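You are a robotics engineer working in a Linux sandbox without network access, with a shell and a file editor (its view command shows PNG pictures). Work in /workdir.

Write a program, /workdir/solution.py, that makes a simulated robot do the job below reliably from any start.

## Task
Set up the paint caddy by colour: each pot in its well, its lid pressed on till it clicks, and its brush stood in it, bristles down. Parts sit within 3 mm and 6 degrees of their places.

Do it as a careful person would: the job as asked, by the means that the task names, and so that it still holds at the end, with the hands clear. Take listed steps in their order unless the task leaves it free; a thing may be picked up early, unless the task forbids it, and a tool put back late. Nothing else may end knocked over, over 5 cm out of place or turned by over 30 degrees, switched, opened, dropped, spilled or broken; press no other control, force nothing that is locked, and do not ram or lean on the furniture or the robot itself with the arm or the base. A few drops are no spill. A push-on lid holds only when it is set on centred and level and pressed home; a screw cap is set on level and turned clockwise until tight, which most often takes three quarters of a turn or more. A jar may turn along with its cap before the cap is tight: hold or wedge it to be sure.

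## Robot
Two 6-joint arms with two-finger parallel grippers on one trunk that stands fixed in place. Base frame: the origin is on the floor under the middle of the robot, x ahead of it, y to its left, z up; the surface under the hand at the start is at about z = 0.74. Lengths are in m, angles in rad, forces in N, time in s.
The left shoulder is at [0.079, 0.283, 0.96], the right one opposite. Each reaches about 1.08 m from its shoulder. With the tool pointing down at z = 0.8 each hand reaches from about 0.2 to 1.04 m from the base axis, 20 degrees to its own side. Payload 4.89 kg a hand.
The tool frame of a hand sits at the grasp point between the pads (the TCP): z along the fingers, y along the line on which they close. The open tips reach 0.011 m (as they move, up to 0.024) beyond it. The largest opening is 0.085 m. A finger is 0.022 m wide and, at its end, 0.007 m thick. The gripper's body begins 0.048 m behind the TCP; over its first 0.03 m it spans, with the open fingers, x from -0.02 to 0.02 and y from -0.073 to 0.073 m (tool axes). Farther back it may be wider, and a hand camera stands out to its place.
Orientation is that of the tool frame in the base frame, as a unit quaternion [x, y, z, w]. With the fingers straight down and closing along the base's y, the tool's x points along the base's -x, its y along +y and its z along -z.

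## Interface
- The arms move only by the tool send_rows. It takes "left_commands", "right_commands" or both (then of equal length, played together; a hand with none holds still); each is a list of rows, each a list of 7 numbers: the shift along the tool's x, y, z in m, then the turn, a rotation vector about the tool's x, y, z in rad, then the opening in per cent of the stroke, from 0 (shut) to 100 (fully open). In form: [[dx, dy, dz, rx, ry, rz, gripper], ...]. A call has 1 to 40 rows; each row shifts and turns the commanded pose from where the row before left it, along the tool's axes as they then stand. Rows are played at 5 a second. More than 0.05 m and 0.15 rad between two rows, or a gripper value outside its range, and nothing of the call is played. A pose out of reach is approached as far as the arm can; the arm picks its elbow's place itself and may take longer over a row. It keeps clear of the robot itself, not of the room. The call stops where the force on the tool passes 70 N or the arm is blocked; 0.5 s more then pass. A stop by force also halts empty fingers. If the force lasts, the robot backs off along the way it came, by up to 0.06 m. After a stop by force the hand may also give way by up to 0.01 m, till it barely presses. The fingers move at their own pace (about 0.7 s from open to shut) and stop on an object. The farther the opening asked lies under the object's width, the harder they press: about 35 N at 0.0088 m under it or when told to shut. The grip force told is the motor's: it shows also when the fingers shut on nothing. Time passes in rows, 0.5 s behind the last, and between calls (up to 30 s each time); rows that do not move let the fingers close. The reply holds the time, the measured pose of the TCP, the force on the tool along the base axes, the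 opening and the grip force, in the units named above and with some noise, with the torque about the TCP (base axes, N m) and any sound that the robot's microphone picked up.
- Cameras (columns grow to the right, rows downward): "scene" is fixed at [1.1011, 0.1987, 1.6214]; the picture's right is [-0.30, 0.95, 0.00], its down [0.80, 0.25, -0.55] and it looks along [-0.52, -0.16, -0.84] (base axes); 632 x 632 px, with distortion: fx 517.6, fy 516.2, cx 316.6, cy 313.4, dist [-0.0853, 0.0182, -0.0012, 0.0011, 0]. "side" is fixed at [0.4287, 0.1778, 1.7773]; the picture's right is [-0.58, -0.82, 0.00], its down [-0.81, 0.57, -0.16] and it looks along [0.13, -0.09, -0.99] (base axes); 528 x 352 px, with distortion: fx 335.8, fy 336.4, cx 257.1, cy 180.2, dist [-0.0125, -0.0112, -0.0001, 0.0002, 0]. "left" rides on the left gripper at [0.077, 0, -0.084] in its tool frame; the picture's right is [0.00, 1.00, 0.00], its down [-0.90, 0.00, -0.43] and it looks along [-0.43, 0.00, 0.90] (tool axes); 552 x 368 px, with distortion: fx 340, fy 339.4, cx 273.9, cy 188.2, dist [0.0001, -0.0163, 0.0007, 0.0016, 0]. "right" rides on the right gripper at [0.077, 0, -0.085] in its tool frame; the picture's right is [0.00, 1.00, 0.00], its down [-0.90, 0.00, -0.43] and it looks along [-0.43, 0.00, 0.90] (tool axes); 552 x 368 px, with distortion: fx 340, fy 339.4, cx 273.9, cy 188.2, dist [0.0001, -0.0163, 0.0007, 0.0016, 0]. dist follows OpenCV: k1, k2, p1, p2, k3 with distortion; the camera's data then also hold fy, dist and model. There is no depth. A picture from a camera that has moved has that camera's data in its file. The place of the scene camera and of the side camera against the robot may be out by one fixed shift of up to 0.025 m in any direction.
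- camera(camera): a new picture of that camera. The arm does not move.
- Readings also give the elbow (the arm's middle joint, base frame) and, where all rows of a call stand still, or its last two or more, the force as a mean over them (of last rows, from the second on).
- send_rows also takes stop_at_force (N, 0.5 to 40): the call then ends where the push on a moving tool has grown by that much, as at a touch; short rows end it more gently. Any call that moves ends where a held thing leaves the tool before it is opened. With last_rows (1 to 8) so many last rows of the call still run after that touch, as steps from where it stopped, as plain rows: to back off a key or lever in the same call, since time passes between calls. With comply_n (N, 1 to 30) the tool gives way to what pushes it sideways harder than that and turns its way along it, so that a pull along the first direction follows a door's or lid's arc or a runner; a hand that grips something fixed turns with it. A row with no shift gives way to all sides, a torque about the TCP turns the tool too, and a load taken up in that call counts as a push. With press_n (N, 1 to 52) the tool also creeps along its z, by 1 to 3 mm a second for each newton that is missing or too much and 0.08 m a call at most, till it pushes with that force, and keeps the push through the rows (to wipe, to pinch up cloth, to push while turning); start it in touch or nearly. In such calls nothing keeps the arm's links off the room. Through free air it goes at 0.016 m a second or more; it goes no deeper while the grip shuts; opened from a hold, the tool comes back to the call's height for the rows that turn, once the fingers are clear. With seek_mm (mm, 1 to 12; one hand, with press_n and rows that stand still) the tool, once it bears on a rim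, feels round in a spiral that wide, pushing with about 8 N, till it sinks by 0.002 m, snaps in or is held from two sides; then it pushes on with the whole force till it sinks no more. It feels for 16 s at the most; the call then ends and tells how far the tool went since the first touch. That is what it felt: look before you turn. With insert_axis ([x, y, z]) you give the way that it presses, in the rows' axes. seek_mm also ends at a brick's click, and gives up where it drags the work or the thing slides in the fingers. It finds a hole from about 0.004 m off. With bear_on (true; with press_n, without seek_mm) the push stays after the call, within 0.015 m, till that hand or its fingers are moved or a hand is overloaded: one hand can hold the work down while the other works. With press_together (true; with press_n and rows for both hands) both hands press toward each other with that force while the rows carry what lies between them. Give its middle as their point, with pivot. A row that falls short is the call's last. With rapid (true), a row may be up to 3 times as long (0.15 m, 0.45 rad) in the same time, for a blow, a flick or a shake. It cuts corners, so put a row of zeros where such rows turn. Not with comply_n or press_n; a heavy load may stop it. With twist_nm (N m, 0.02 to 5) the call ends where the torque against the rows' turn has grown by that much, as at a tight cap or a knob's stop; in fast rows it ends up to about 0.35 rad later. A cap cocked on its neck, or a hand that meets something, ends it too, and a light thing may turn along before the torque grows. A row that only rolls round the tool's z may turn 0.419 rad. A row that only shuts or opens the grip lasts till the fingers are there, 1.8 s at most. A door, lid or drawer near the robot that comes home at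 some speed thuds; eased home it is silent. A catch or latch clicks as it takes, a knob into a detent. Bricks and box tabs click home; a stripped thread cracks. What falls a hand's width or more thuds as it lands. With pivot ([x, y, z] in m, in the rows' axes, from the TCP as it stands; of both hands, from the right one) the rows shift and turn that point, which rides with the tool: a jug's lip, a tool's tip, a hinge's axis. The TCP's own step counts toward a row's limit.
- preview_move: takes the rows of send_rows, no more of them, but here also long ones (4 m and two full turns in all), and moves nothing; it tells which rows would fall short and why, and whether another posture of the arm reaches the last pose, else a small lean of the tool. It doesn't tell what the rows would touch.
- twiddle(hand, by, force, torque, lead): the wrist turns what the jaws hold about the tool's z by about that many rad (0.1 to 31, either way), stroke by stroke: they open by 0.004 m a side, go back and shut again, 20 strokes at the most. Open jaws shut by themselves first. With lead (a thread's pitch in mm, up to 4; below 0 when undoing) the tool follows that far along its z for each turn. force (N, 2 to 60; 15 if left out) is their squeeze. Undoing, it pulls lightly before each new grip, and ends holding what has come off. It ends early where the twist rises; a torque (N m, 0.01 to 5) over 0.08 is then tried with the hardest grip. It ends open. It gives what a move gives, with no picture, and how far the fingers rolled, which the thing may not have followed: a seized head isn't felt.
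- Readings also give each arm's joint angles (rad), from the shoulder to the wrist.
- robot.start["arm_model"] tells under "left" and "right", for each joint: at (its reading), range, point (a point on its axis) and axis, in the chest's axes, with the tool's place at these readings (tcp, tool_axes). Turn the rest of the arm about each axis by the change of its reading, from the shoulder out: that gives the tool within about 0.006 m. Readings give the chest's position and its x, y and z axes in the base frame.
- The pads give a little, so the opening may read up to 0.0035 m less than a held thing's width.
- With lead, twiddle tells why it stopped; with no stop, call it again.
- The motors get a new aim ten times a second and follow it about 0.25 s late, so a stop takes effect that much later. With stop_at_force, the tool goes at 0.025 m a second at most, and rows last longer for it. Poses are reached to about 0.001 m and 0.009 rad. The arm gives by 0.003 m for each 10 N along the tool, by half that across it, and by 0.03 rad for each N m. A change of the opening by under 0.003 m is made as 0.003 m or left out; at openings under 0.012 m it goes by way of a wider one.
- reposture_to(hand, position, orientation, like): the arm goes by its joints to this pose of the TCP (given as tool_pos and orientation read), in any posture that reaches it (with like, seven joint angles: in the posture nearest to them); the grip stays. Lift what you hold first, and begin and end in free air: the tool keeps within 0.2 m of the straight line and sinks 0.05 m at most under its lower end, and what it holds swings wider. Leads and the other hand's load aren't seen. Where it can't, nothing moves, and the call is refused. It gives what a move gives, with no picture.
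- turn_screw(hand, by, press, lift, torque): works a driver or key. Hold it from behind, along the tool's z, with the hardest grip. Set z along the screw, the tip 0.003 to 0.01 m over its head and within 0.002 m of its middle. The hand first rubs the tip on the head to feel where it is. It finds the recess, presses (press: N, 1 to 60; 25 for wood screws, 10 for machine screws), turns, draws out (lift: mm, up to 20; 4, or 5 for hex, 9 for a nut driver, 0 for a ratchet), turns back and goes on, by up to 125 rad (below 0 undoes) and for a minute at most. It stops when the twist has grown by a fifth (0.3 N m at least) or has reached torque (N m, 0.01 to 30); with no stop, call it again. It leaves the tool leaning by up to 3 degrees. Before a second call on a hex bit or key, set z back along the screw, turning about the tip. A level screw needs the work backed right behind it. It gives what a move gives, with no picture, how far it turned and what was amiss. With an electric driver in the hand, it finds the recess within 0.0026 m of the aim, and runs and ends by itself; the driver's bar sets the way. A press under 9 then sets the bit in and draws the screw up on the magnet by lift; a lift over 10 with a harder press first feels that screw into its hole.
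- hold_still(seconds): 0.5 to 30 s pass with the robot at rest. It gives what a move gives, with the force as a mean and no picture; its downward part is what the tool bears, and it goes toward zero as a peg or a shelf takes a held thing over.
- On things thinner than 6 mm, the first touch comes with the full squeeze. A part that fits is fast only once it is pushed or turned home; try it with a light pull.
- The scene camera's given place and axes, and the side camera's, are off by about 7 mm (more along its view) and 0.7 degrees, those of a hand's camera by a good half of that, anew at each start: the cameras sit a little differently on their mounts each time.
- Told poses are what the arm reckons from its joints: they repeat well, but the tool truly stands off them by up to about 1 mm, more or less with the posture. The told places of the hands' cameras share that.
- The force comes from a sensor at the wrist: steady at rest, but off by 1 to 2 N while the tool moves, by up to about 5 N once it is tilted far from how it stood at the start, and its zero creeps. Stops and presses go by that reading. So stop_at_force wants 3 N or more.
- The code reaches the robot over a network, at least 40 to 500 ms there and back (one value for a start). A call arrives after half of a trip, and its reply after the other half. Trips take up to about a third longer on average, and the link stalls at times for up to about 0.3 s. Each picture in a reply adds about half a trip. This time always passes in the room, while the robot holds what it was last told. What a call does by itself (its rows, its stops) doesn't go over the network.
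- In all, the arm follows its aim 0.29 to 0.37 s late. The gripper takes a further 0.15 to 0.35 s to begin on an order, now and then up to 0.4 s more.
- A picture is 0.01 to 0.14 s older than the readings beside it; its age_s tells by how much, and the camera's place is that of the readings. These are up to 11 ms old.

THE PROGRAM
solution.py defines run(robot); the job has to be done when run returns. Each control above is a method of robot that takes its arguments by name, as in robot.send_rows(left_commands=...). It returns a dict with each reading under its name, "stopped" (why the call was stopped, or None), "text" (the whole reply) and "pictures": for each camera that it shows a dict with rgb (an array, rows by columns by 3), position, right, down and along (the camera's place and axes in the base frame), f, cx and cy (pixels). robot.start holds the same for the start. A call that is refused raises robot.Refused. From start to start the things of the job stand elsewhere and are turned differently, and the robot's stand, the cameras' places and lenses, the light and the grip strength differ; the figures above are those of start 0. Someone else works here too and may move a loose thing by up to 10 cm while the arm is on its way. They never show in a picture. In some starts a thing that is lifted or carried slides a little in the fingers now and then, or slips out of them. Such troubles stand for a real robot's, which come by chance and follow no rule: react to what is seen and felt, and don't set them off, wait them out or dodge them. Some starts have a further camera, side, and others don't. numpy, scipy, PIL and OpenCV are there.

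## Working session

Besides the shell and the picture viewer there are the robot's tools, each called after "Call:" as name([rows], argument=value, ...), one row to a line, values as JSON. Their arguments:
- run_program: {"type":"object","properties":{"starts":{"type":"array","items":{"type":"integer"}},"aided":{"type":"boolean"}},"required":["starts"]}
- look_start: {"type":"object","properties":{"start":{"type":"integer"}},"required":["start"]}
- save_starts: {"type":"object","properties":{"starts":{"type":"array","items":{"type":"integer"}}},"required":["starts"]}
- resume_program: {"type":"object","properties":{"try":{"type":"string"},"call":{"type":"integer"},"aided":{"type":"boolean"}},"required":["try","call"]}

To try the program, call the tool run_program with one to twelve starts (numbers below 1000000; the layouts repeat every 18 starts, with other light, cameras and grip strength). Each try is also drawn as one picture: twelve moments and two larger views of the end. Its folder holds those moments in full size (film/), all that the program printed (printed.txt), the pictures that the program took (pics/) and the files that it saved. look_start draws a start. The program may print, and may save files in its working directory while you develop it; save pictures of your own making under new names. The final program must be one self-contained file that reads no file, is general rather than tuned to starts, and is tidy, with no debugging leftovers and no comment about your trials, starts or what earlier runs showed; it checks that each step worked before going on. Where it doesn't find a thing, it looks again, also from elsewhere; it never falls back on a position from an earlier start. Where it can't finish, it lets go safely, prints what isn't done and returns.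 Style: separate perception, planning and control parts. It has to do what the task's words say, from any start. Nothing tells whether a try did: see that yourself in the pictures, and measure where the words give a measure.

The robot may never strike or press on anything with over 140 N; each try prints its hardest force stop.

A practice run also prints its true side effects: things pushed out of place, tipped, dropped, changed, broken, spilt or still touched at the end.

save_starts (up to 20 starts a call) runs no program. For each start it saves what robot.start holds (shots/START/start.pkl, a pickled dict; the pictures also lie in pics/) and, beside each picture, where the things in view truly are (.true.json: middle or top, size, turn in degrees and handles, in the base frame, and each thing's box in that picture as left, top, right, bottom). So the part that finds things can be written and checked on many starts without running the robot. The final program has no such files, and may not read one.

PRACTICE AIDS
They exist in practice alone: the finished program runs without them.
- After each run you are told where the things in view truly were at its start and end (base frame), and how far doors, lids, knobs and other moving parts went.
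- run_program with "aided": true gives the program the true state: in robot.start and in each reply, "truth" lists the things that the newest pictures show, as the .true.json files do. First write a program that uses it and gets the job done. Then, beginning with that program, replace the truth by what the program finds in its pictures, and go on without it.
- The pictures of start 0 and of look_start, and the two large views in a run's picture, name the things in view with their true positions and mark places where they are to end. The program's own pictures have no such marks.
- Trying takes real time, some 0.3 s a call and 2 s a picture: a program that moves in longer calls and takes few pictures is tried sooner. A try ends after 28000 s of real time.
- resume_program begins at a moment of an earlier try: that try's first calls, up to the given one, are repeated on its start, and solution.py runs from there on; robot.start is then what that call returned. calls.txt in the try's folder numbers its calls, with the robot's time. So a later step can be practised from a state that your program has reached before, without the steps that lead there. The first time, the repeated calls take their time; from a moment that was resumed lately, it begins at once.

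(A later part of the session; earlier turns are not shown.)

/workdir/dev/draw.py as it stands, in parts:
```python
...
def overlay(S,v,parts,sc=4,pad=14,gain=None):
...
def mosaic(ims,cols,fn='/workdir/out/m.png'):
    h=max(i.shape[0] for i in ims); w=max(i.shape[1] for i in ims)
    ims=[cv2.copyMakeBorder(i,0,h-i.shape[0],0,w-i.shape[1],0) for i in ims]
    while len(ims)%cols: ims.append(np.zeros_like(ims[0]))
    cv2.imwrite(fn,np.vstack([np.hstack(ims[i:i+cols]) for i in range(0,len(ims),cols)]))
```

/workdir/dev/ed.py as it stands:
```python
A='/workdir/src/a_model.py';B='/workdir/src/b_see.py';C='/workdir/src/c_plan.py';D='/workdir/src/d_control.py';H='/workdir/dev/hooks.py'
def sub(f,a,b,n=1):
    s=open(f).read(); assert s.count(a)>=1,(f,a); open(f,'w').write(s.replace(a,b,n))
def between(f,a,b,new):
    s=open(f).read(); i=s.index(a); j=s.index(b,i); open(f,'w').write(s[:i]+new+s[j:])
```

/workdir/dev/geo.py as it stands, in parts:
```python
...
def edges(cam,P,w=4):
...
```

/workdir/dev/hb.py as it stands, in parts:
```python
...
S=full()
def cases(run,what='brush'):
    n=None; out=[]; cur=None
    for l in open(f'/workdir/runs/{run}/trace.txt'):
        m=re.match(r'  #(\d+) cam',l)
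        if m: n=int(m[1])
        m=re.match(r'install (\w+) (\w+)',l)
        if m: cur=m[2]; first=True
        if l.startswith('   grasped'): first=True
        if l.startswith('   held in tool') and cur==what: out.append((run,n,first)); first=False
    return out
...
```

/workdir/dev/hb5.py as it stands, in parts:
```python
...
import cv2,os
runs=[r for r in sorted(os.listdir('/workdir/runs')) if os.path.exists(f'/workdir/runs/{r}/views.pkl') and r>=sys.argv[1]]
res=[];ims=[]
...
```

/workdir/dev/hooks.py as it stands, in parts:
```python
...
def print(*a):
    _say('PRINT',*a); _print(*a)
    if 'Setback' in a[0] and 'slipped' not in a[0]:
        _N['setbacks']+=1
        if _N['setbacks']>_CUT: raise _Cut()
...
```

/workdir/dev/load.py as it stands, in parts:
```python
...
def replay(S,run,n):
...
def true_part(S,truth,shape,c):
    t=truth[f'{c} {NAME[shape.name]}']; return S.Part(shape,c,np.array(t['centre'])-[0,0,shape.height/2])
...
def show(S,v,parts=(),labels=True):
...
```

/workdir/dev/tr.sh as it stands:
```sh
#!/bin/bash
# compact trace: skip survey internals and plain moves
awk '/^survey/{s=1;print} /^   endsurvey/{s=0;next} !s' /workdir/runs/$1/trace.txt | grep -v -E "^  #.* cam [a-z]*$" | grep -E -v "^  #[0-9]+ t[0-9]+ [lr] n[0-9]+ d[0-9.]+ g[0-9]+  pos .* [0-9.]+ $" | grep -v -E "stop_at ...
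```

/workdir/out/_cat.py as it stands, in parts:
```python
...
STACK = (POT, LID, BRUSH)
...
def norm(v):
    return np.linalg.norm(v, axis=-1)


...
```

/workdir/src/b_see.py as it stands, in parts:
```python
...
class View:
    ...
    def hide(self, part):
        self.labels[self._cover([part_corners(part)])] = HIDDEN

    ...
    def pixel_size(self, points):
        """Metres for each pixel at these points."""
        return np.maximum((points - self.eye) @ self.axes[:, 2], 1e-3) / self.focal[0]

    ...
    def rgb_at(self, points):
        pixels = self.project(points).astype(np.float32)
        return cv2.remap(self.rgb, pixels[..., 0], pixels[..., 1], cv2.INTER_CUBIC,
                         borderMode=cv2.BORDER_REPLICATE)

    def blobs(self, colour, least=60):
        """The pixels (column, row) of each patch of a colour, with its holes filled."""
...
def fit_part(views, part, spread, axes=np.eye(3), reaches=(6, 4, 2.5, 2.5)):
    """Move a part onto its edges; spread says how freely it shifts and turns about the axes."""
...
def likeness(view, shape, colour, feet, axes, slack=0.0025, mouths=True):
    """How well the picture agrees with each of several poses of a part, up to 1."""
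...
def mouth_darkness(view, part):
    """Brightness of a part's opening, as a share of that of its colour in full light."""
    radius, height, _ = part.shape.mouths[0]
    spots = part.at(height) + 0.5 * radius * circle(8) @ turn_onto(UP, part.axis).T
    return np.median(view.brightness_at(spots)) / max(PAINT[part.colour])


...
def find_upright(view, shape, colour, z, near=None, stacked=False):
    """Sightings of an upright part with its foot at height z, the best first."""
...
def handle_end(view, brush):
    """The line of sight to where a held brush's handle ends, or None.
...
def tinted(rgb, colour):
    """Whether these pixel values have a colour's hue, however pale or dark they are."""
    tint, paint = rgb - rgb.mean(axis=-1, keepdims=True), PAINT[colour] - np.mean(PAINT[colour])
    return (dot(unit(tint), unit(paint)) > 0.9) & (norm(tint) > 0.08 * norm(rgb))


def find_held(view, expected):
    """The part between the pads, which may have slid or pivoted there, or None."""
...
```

View /workdir/out/m.png

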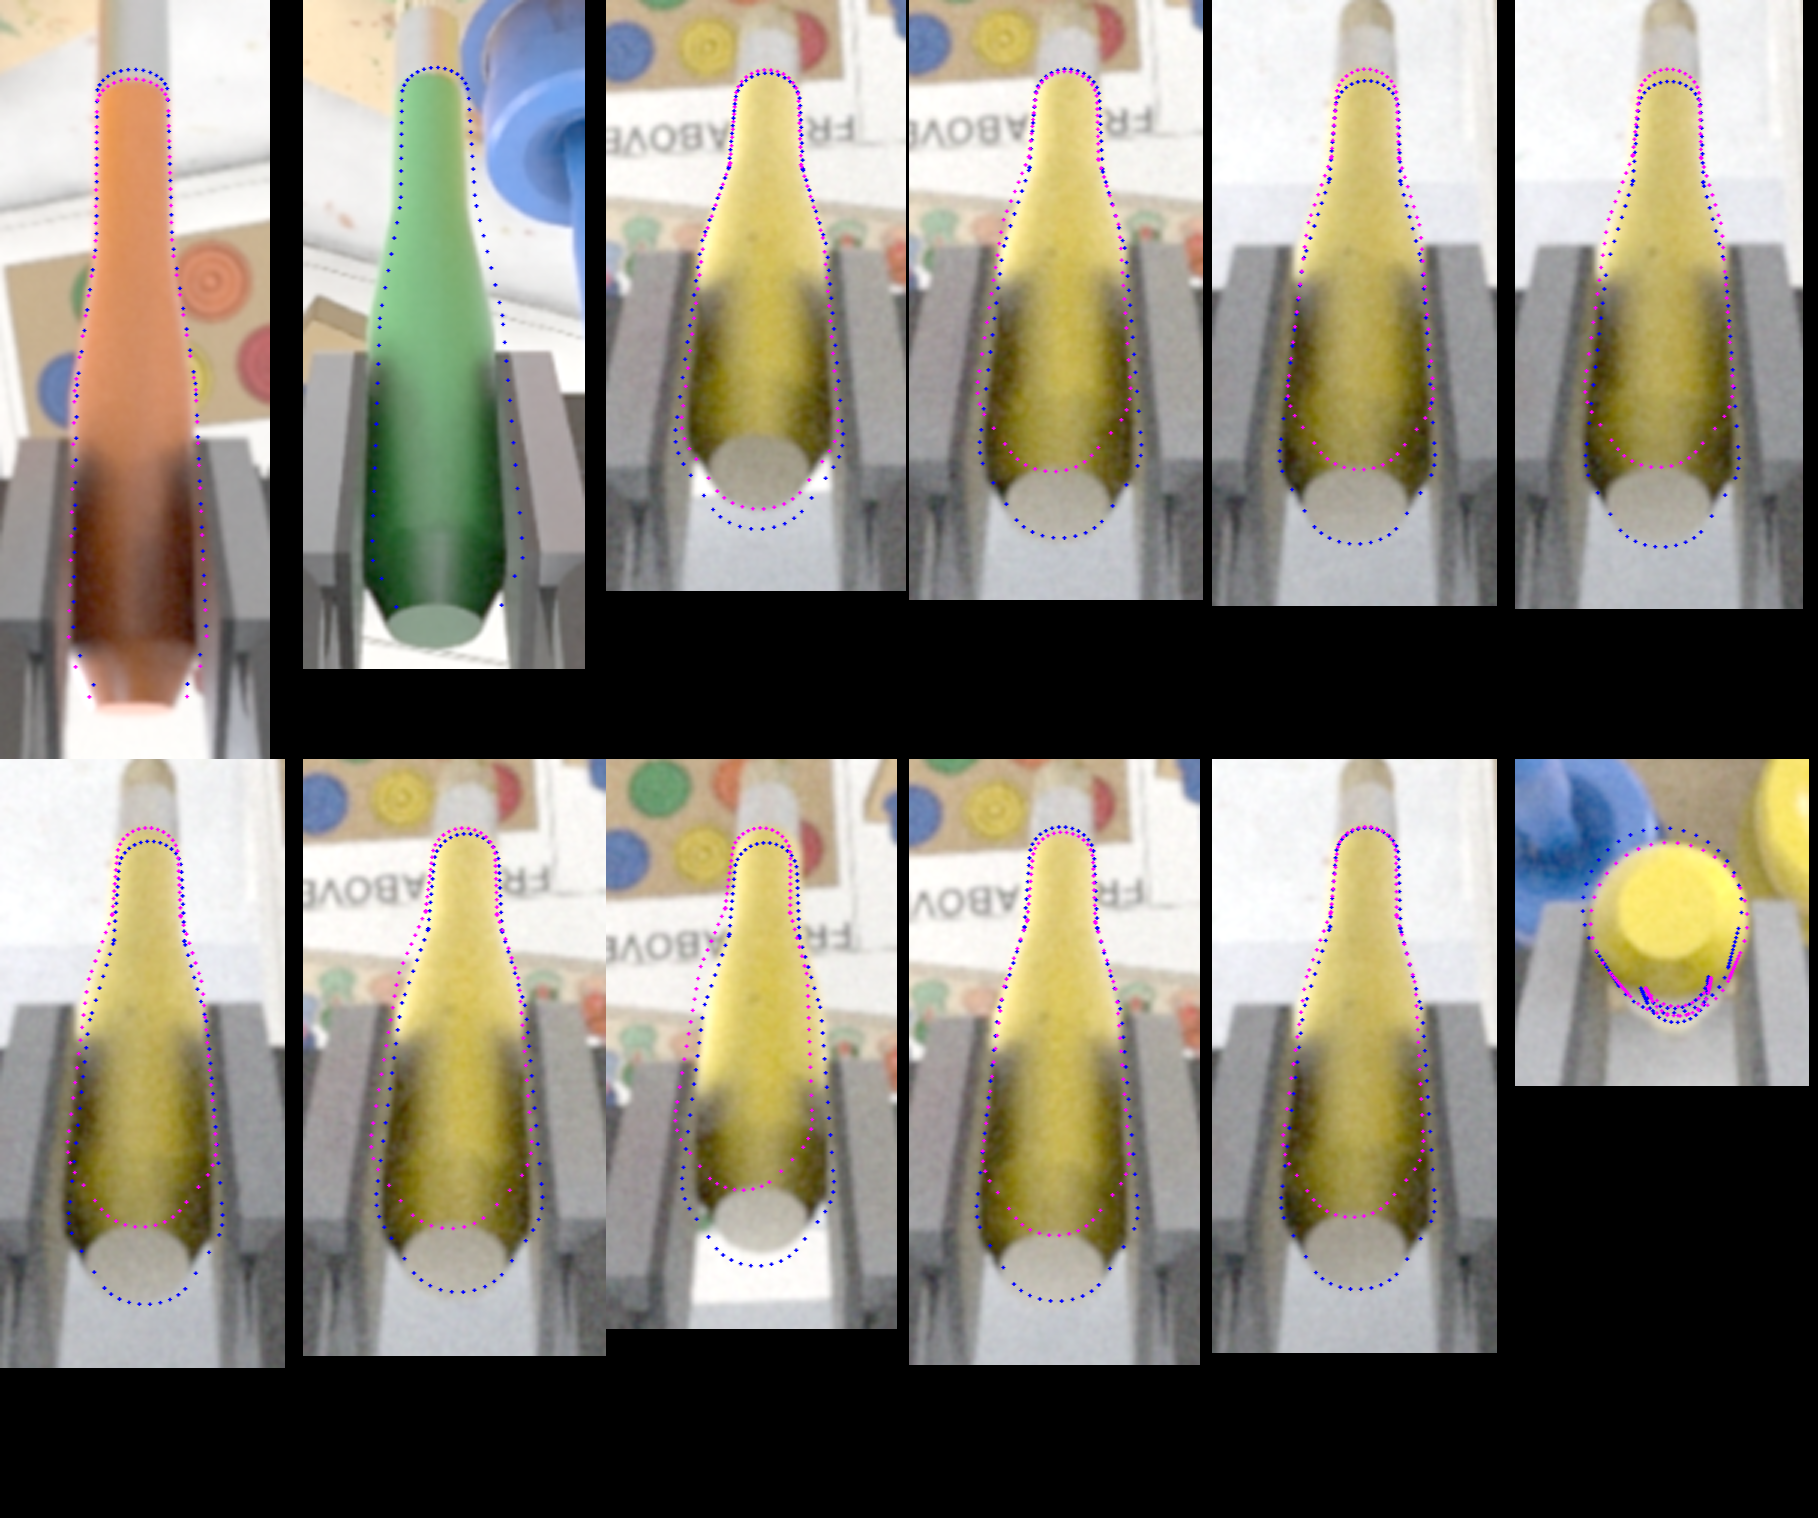

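```bash
cd /workdir/dev; ./tr.sh 018_start41 170 | awk '/install yellow lid/{s=1} s' | head -30; echo ......; ./tr.sh 018_start41 170 | awk '/install yellow brush/{s=1} s' | head -70
```

```text
install yellow lid
hover yellow lid
   grip right lean 0 roll -0.86 gap 36.0 err [-1.0, -0.3, -0.5] true_tilt 0
   grasped o1.00 m1.00 x0.00 tilt 0.5 slant 0
aim right
   held in tool [1.1, 0.1, 9.2] tilt 0.4 err [-1.5, -0.7, -0.4] true_tilt 1
   goal [0.6171, -0.0345, 0.793] err [-0.9, -0.5, 0.5] true_tilt 0
click_on right yellow lid
   lined up: foot-goal [0.6, -0.1, 12.3] tilt 0.1
  #335 t486 r n18 d17.3 g0 sf10 pos [0.6193, -0.0337, 0.8205] F [-0.5, -0.2, 1.9] w 0.0561 26.7 STOP r15 FORCE
   held in tool [1.0, 0.0, 8.3] tilt 7.1 err [-2.1, -1.2, 0.7] true_tilt 7
PRINT Setback: the yellow lid sits cocked on its pot.
aim right
   held in tool [0.2, -0.0, 9.0] tilt 0.2 err [-1.1, -0.5, 0.3] true_tilt 1
   goal [0.6177, -0.0344, 0.793] err [-1.3, -0.4, 0.5] true_tilt 0
click_on right yellow lid
   lined up: foot-goal [-0.1, -0.2, 11.4] tilt 0.3
  #347 t500 r n17 d16.4 g0 sf10 pos [0.6171, -0.0347, 0.8178] F [0.1, -0.3, 3.3] w 0.0561 26.6 STOP r17 FORCE
   held in tool [0.3, 0.2, 8.6] tilt 0.1 err [-1.3, -0.3, 0.7] true_tilt 1
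  #353 t511 r n30 d29.7 g42 sf36 pos [0.6258, -0.031, 0.8384] F [-0.5, 1.0, 4.6] w 0.0396 0.0 heard: snap STOP r28 FORCE
   noted yellow lid [ 0.618 -0.034  0.804] [0. 0. 1.] placed err [-2.3, -0.4, 0.0] true_tilt 0
confirm right yellow lid
   placed? yellow lid True 1 o0.37 m1.00 x0.00 tilt 0.0 err [-1.3, 0.2, -0.1] true_tilt 0 off [0.1, 0.6, -0.1]
install red lid
hover red lid
   grip right lean 0 roll 0.04 gap 49.1 err [-1.4, 0.2, -0.5] true_tilt 0
   grasped o0.98 m0.81 x0.19 tilt 0.3 slant 0
aim right
   held in tool [-0.1, 0.4, 9.9] tilt 0.0 err [-0.5, 0.1, -0.3] true_tilt 0
   goal [0.606, -0.1213, 0.793] err [-1.0, -0.3, 0.5] true_tilt 0
......
install yellow brush
hover yellow brush
   grip right lean 0 roll -0.03 gap 71.1 err [-1.2, -0.9, -0.0] true_tilt 0
   grasped o1.00 m0.00 x0.00 tilt 0.2 slant 0
aim right
   held in tool [6.3, 0.3, 10.4] tilt 0.2 err [-7.0, -2.6, 5.5] true_tilt 0
find_caddy right
   held in tool [-0.1, -0.0, 15.5] tilt 6.8 err [-0.9, -0.4, 1.2] true_tilt 6
   held in tool [-1.8, -0.3, 18.8] tilt 20.6 err [1.2, -0.3, -1.7] true_tilt 21
   held in tool [-1.8, -0.6, 18.4] tilt 20.5 err [1.0, -0.0, -1.5] true_tilt 21
   held in tool [-1.4, -0.6, 18.5] tilt 0.1 err [0.0, -0.8, -1.9] true_tilt 1
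   held in tool [4.6, 0.3, 12.7] tilt 2.7 err [-4.1, -1.2, 3.7] true_tilt 1
find_caddy right
   held in tool [0.0, -0.1, 15.3] tilt 6.9 err [-1.8, -0.1, 1.3] true_tilt 6
   held in tool [-2.2, 0.1, 18.1] tilt 20.7 err [0.6, -0.1, -1.3] true_tilt 21
   held in tool [-2.0, -0.6, 18.5] tilt 20.2 err [0.8, 0.1, -1.4] true_tilt 21
   held in tool [-0.9, -0.3, 18.6] tilt 0.6 err [-0.9, -1.0, -2.1] true_tilt 1
   held in tool [5.3, 0.7, 11.7] tilt 2.7 err [-4.1, -1.6, 4.5] true_tilt 1
find_caddy right
   held in tool [2.5, -0.2, 14.2] tilt 3.7 err [-0.7, -0.4, 3.2] true_tilt 6
   held in tool [-2.7, -0.2, 19.6] tilt 19.7 err [1.8, -0.1, -2.4] true_tilt 21
   held in tool [-2.4, -0.3, 19.4] tilt 20.1 err [1.3, 0.2, -2.0] true_tilt 21
   held in tool [-2.7, -0.8, 19.8] tilt 0.1 err [0.9, -0.5, -2.7] true_tilt 1
   held in tool [3.9, 0.5, 15.5] tilt 2.4 err [-3.8, -1.3, 4.0] true_tilt 1
find_caddy right
   held in tool [3.6, -0.4, 15.8] tilt 4.2 err [-3.2, -0.1, 4.0] true_tilt 6
   held in tool [-2.2, -0.2, 21.7] tilt 19.9 err [0.9, -0.2, -1.7] true_tilt 21
   held in tool [-2.3, -0.6, 21.8] tilt 20.2 err [1.3, -0.4, -2.3] true_tilt 21
   held in tool [-1.5, -0.7, 21.0] tilt 0.3 err [-0.0, -0.3, -1.7] true_tilt 1
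PRINT Setback: the place of the yellow brush can't be made out.
aim right
   held in tool [4.4, 0.2, 14.8] tilt 2.9 err [-4.4, -1.4, 4.8] true_tilt 1
find_caddy right
   held in tool [1.3, -0.2, 15.0] tilt 6.7 err [-2.5, 0.1, 4.5] true_tilt 6
   held in tool [-2.2, -0.2, 21.3] tilt 19.9 err [0.8, 0.0, -1.5] true_tilt 21
   held in tool [-1.6, -0.4, 20.9] tilt 20.1 err [0.4, -0.3, -1.4] true_tilt 21
   held in tool [-1.8, -0.6, 21.4] tilt 0.6 err [-0.4, -0.8, -1.7] true_tilt 1
   held in tool [-1.8, -0.3, 21.6] tilt 16.9 err [-1.0, -0.3, -2.1] true_tilt 16
   held in tool [4.0, 0.6, 15.2] tilt 2.1 err [-4.1, -0.6, 4.2] true_tilt 0
find_caddy right
   held in tool [3.8, -0.3, 12.8] tilt 4.3 err [-2.1, -0.5, 7.0] true_tilt 6
   held in tool [-2.4, -0.3, 21.8] tilt 20.1 err [0.6, -0.3, -1.5] true_tilt 21
   held in tool [-2.2, -0.5, 21.3] tilt 20.3 err [1.2, -0.4, -1.7] true_tilt 21
   held in tool [0.6, -0.4, 20.5] tilt 0.4 err [-1.7, -0.9, 0.3] true_tilt 0
   held in tool [5.1, 0.6, 15.9] tilt 0.5 err [-6.2, -2.4, 4.7] true_tilt 1
find_caddy right
   held in tool [0.3, -0.4, 20.4] tilt 6.6 err [-1.0, -0.8, 0.0] true_tilt 7
   held in tool [-3.3, -0.1, 23.8] tilt 20.4 err [2.6, -0.4, -1.8] true_tilt 20
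   held in tool [-0.7, -0.7, 21.3] tilt 20.1 err [0.1, -0.4, -0.6] true_tilt 20
   held in tool [0.6, -0.8, 20.3] tilt 0.3 err [-1.5, -0.2, 0.8] true_tilt 0
   held in tool [4.3, 0.4, 16.3] tilt 0.2 err [-5.7, -2.0, 4.0] true_tilt 0
find_caddy right
   held in tool [-1.1, -0.2, 23.6] tilt 6.5 err [-0.6, 0.2, -2.0] true_tilt 6
   held in tool [-2.4, -0.4, 24.3] tilt 20.2 err [0.8, 0.1, -1.8] true_tilt 21
   held in tool [-1.7, -0.4, 23.1] tilt 20.3 err [-0.6, -0.3, -0.7] true_tilt 21
   held in tool [-1.0, -0.9, 23.5] tilt 0.3 err [-0.4, -0.6, -1.2] true_tilt 1
PRINT Setback: the place of the yellow brush can't be made out.
put_back right
set_down right  yellow brush
  #582 t824 r n13 d51.1 g0 sf4 pos [0.848, -0.2635, 0.9] F [0.6, 0.1, 1.6] w 0.0165 27.9 
  #583 t828 r n14 d13.1 g0 sf4 pos [0.8468, -0.2632, 0.889] F [0.5, 0.0, 1.9] w 0.0165 27.6 STOP r14 FORCE
search yellow brush
   looked [0.848, -0.263, 0.78] 4
   exactly yellow brush truth ([0.849, -0.262, 0.817], 'tilt', 0, 'yaw', -75.0)
   noted yellow brush [ 0.847 -0.263  0.817] [-0.  0.  1.] loose err [-1.5, -0.6, -0.3] true_tilt 0
hover yellow brush
   grip right lean 0 roll -0.03 gap 71.1 err [-1.9, -0.8, -0.1] true_tilt 0
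   grasped o0.97 m0.00 x0.00 tilt 0.2 slant 0
aim right
   held in tool [6.3, 0.5, 8.9] tilt 3.0 err [-4.7, -2.4, 6.2] true_tilt 1
```

```bash
cd /workdir/dev; python - <<'E'
from ed import *
between(B,'''    margin = 2 * view.pixel_size(edges.points)[..., None] * edges.across
    inner, outer = view.rgb_at''','''    best = np.argmax(score - norm(options * (0, 30''','''    pixel = view.pixel_size(edges.points)[..., None] * edges.across
    steps = norm(np.diff([view.rgb_at(edges.points + n * pixel) for n in (-4.5, -1.5, 1.5, 4.5)], axis=0))
    sharp = np.clip((steps[1] - (steps[0] + steps[2]) / 2) / 0.06, 0, 1)
    score = np.sum(sharp * edges.valid, axis=1) / np.maximum(edges.valid.sum(axis=1), 10)
    score += 0.3 * (tinted(view.rgb_at((feet + 0.122 * axes)[None])[0], expected.colour) - 1.0)
''')
E
python hb5.py 010; cat > t40.py <<'E'
from hb import *
import cv2
ims=[]
for run,n in (('018_start41',482),('018_start41',613),('018_start41',1339)):
    v,held,tr=replay(S,run,n); f=S.find_held(v,held); v.hide(f)
    lid=true_part(S,tr,S.LID,'yellow')
    print(S.find_upright(v,S.LID,'yellow',lid.foot[2],lid.foot,stacked=True), S.fit_part([v],lid,S.STANDING))
    print([len(b) for b in v.blobs('yellow')], S.likeness(v,S.LID,'yellow',lid.foot[None],lid.axis[None]))
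    ims.append(show(S,v,[f,lid]))
mosaic(ims,1,'/workdir/out/m2.png')
v,held,tr=replay(S,'018_start38',461)
print(S.handle_end(v,held))
E
python t40.py
```

```text
017_start3 1471 orange slant 37.0 before [-1.2 -0.5 -0.3] after [-2.2 -0.5  1.9] tilt 2.8 0 1.0 lid 1.55
017_start5 1006 yellow slant 43.0 before [-0.9 -1.8 -6.1] after [-5.5 -0.3  2.2] tilt 4.5 0 0.66 lid 1.66
017_start5 1017 yellow slant 43.0 before [-0.5 -1.2 -6.2] after [-5.1  0.1  1.5] tilt 4.5 0 0.63 lid 1.63
017_start5 1028 yellow slant 43.0 before [-0.5 -1.4 -6. ] after [-4.8 -0.4  2.1] tilt 4.1 1 0.77 lid 1.67
018_start37 399 yellow slant 9.0 before [ 0.2  0.6 -7.9] after [ 4.5  0.2 -1. ] tilt 1.1 9 0.73 lid 1.46
018_start38 461 green NONE 17.0 0.9222910481114541
018_start38 551 yellow slant 44.0 before [ 2.5 -1.8  1.7] after [-4.5 -2.5 17.4] tilt 7.0 1 0.62 lid 1.57
018_start38 599 yellow slant 44.0 before [3.2 2.1 7.9] after [ 2.3  0.9 17.2] tilt 1.4 1 0.71 lid 1.63
018_start38 651 yellow slant 44.0 before [ 2.7 -0.4  7.4] after [-2.4 -1.6 18.9] tilt 5.5 1 0.63 lid 1.62
018_start41 485 yellow slant 0.0 before [-5.6  0.9  7.2] after [-2.6  0.6  7.3] tilt 3.9 6 0.72 lid 1.14
018_start41 534 yellow slant 3.0 before [-1.8  2.5  4.9] after [-1.9  2.1  5. ] tilt 4.6 6 0.76 lid 0.74
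018_start41 576 yellow slant 0.0 before [ 0.5 -0.2 -1.6] after [-2.6 -0.3  1.1] tilt 21.3 21 0.88 lid 0.0
018_start41 646 yellow slant 1.0 before [ 2.6  0.4 -1.2] after [-2.2  0.1  0.6] tilt 20.6 20 0.85 lid 0.0
018_start41 654 yellow slant 3.0 before [-3.3  2.   7.5] after [-2.5  0.8  5.7] tilt 4.7 7 0.64 lid 1.08
018_start41 763 yellow slant 3.0 before [-3.2  1.6  6.7] after [-2.1  0.3 -0.5] tilt 1.0 7 0.73 lid 1.08
018_start41 765 yellow slant 0.0 before [-2.1 -0.4  0.3] after [-2.2 -0.2  0.8] tilt 20.2 20 0.94 lid 0.0
018_start41 830 yellow slant 0.0 before [-1.9 -0.2 -0.6] after [-2.3 -0.3  0.3] tilt 21.4 21 0.97 lid 0.0
018_start41 842 yellow slant 0.0 before [-1.8 -0.9 -0.1] after [-2.  -0.5  0.8] tilt 21.0 20 0.97 lid 0.0
018_start41 922 yellow slant 2.0 before [ 1.2  0.2 -2.5] after [-2.   0.1 -0.2] tilt 19.9 19 0.88 lid 0.0
018_start41 1206 yellow slant 3.0 before [-3.   1.1  5.6] after [-2.1  0.5  2.8] tilt 5.8 7 0.76 lid 0.98
018_start41 1208 yellow slant 1.0 before [-1.  -0.5 -1.1] after [-2.1 -0.4  0.9] tilt 20.6 20 0.94 lid 0.0
018_start41 1344 yellow slant 3.0 before [-2.5  0.2  2. ] after [-2.3  0.   1.3] tilt 20.7 20 0.9 lid 0.0
018_start41 1382 yellow slant 43.0 before [-1.4 -0.3  3.5] after [-2.7  0.7 15.5] tilt 3.5 1 0.71 lid 1.49
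018_start41 1406 yellow NONE 47.0 0.5501886798489478
018_start41 1418 yellow NONE 47.0 0.5046857992808024
018_start41 1431 yellow NONE 47.0 0.47404297192891437
018_start41 1444 yellow NONE 47.0 0.5397524833679199
018_start42 491 orange slant 4.0 before [-3.1 -0.1  9.9] after [-4.7  0.2 11. ] tilt 0.5 4 0.62 lid 1.24
018_start44 504 yellow NONE 4.0 0.5117784930813697
346 [-0.73  0.03  0.65] [0.76 0.55 0.69]
[] Sighting(part=Part(shape=Shape(name='lid', height=0.022, radius=0.0285, profile=((0.0285, 0.0), (0.0284, 0.0198), (0.0262, 0.022)), mouths=((0.007, 0.013, (-0.64, 0.77)), (0.007, 0.0005, (0.0, -1.0)), (0.0257, 0.0, (0.0, -1.0))), grip_height=0.0145, seat=0.053), colour='yellow', foot=array([ 0.61801027, -0.03383438,  0.79288843]), axis=array([4.49487221e-11, 4.58246936e-12, 1.00000000e+00])), outline=np.float64(0.17307692307692307), mouth=np.float64(0.9375), mouth_missing=np.float64(0.0625))
[5815] [0.62857143]
[] Sighting(part=Part(shape=Shape(name='lid', height=0.022, radius=0.0285, profile=((0.0285, 0.0), (0.0284, 0.0198), (0.0262, 0.022)), mouths=((0.007, 0.013, (-0.64, 0.77)), (0.007, 0.0005, (0.0, -1.0)), (0.0257, 0.0, (0.0, -1.0))), grip_height=0.0145, seat=0.053), colour='yellow', foot=array([ 0.61796616, -0.03386053,  0.79287385]), axis=array([3.05527010e-11, 1.74676758e-11, 1.00000000e+00])), outline=np.float64(0.17307692307692307), mouth=np.float64(0.9583333333333334), mouth_missing=np.float64(0.041666666666666664))
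[5774] [0.62857143]
[] Sighting(part=Part(shape=Shape(name='lid', height=0.022, radius=0.0285, profile=((0.0285, 0.0), (0.0284, 0.0198), (0.0262, 0.022)), mouths=((0.007, 0.013, (-0.64, 0.77)), (0.007, 0.0005, (0.0, -1.0)), (0.0257, 0.0, (0.0, -1.0))), grip_height=0.0145, seat=0.053), colour='yellow', foot=array([ 0.61789694, -0.03368123,  0.79281275]), axis=array([5.38714714e-11, 1.88837696e-11, 1.00000000e+00])), outline=np.float64(0.22641509433962265), mouth=np.float64(1.0), mouth_missing=np.float64(0.0))
[6500] [0.62857143]
None
```

View /workdir/out/m2.png

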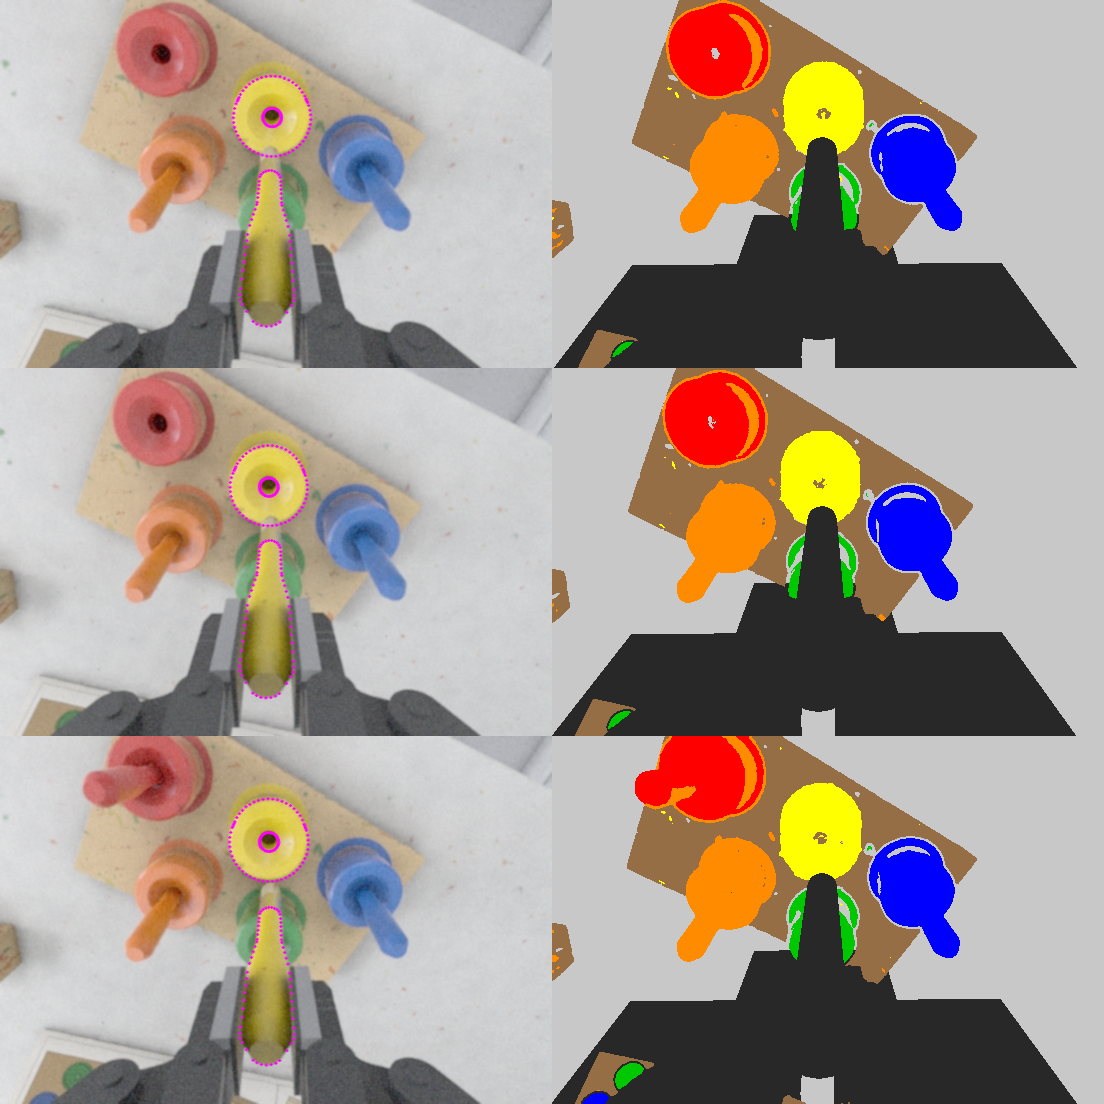

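```bash
cd /workdir/dev; cat > t41.py <<'E'
from hb import *
import os
runs=[r for r in sorted(os.listdir('/workdir/runs')) if os.path.exists(f'/workdir/runs/{r}/views.pkl') and r>='018']
good=[];bad=[]
orig=S.convincing
for r in runs:
  for what,shape in (('brush',S.LID),('lid',S.POT)):
    for run,n,first in cases(r,what):
        if not first: continue
        v,held,tr=replay(S,run,n); f=S.find_held(v,held); v.hide(f or held)
        for c in S.COLOURS:
            p=true_part(S,tr,shape,c)
            if abs(p.foot[2]-S.TABLE_Z-shape.seat)>0.003: continue
            up=true_part(S,tr,S.STACK[S.STACK.index(shape)+1],c)
            if S.norm((up.foot-p.foot)[:2])<0.01 and c!=held.colour: continue
            log=[]
            S.convincing=lambda view,s,stacked=False: log.append(s) or True
            S.find_upright(v,shape,c,S.TABLE_Z+shape.seat,p.foot,stacked=True)
            for s in log:
                e=S.norm(s.part.foot-p.foot)
                (good if e<0.004 else bad).append((shape.name,c,c==held.colour,round(s.outline,2),round(s.mouth,2),round(float(S.mouth_darkness(v,s.part)),2),round(e*1e3,1),run,n))
for nm in ('lid','pot'):
    g=np.array([x[3:6] for x in good if x[0]==nm and x[2]]); print(nm,len(g),np.percentile(g,(0,2,10,50,100),axis=0).round(2).tolist())
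    b=sorted([x for x in bad if x[0]==nm],key=lambda x:-x[4]); print(len(b)); [print(x) for x in b[:10]]
E
python t41.py
```

```text
lid 130 [[0.17, 0.21, 0.04], [0.19, 0.54, 0.04], [0.29, 0.94, 0.05], [0.46, 1.0, 0.1], [0.8, 1.0, 0.25]]
160
('lid', 'red', True, np.float64(0.67), np.float64(1.0), 0.1, np.float64(88.9), '018_start40', 432)
('lid', 'yellow', True, np.float64(0.11), np.float64(0.71), 0.56, np.float64(5.7), '018_start46', 446)
('lid', 'orange', True, np.float64(0.2), np.float64(0.69), 0.11, np.float64(4.9), '018_start37', 530)
('lid', 'yellow', False, np.float64(0.04), np.float64(0.56), 0.09, np.float64(4.2), '018_start41', 433)
('lid', 'orange', True, np.float64(0.21), np.float64(0.52), 0.11, np.float64(4.2), '018_start40', 485)
('lid', 'orange', True, np.float64(0.19), np.float64(0.5), 0.38, np.float64(5.0), '018_start44', 422)
('lid', 'orange', True, np.float64(0.23), np.float64(0.48), 0.12, np.float64(4.7), '018_start36', 832)
('lid', 'yellow', True, np.float64(0.19), np.float64(0.48), 0.76, np.float64(9.8), '018_start42', 434)
('lid', 'orange', False, np.float64(0.04), np.float64(0.46), 0.31, np.float64(46.8), '018_start36', 490)
('lid', 'yellow', False, np.float64(0.17), np.float64(0.46), 0.73, np.float64(9.3), '018_start40', 373)
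pot 72 [[0.01, 0.19, 0.15], [0.07, 0.22, 0.16], [0.15, 0.87, 0.18], [0.5, 0.98, 0.24], [0.81, 1.0, 0.37]]
187
('pot', 'red', False, np.float64(0.54), np.float64(1.0), 0.36, np.float64(87.0), '018_start41', 224)
('pot', 'red', False, np.float64(0.61), np.float64(1.0), 0.37, np.float64(88.1), '018_start43', 296)
('pot', 'red', False, np.float64(0.52), np.float64(0.98), 0.39, np.float64(86.7), '018_start45', 271)
('pot', 'red', False, np.float64(0.33), np.float64(0.97), 0.32, np.float64(88.8), '018_start38', 317)
('pot', 'red', False, np.float64(0.49), np.float64(0.93), 0.35, np.float64(85.5), '018_start41', 258)
('pot', 'orange', True, np.float64(0.06), np.float64(0.55), 0.29, np.float64(12.3), '018_start41', 258)
('pot', 'orange', False, np.float64(0.06), np.float64(0.5), 0.43, np.float64(26.1), '018_start47', 242)
('pot', 'red', True, np.float64(0.06), np.float64(0.49), 0.19, np.float64(9.2), '018_start39', 206)
('pot', 'yellow', False, np.float64(0.13), np.float64(0.48), 0.42, np.float64(25.7), '018_start41', 292)
('pot', 'red', False, np.float64(0.19), np.float64(0.48), 0.39, np.float64(89.3), '018_start43', 296)
```

```bash
cd /workdir/dev; cat > t42.py <<'E'
from hb import *
ims=[]
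for run,n in (('018_start37',399),('018_start38',461),('018_start41',485),('018_start41',654),('018_start41',763),('018_start42',491),('018_start44',504),('017_start3',1471)):
    v,held,tr=replay(S,run,n); f=S.find_held(v,held)
    ims.append(overlay(S,v,[(held,(255,0,0))]+([(f,(255,0,255))] if f else []),sc=3,pad=30))
mosaic(ims,4)
E
python t42.py
```

```text
(no output)
```

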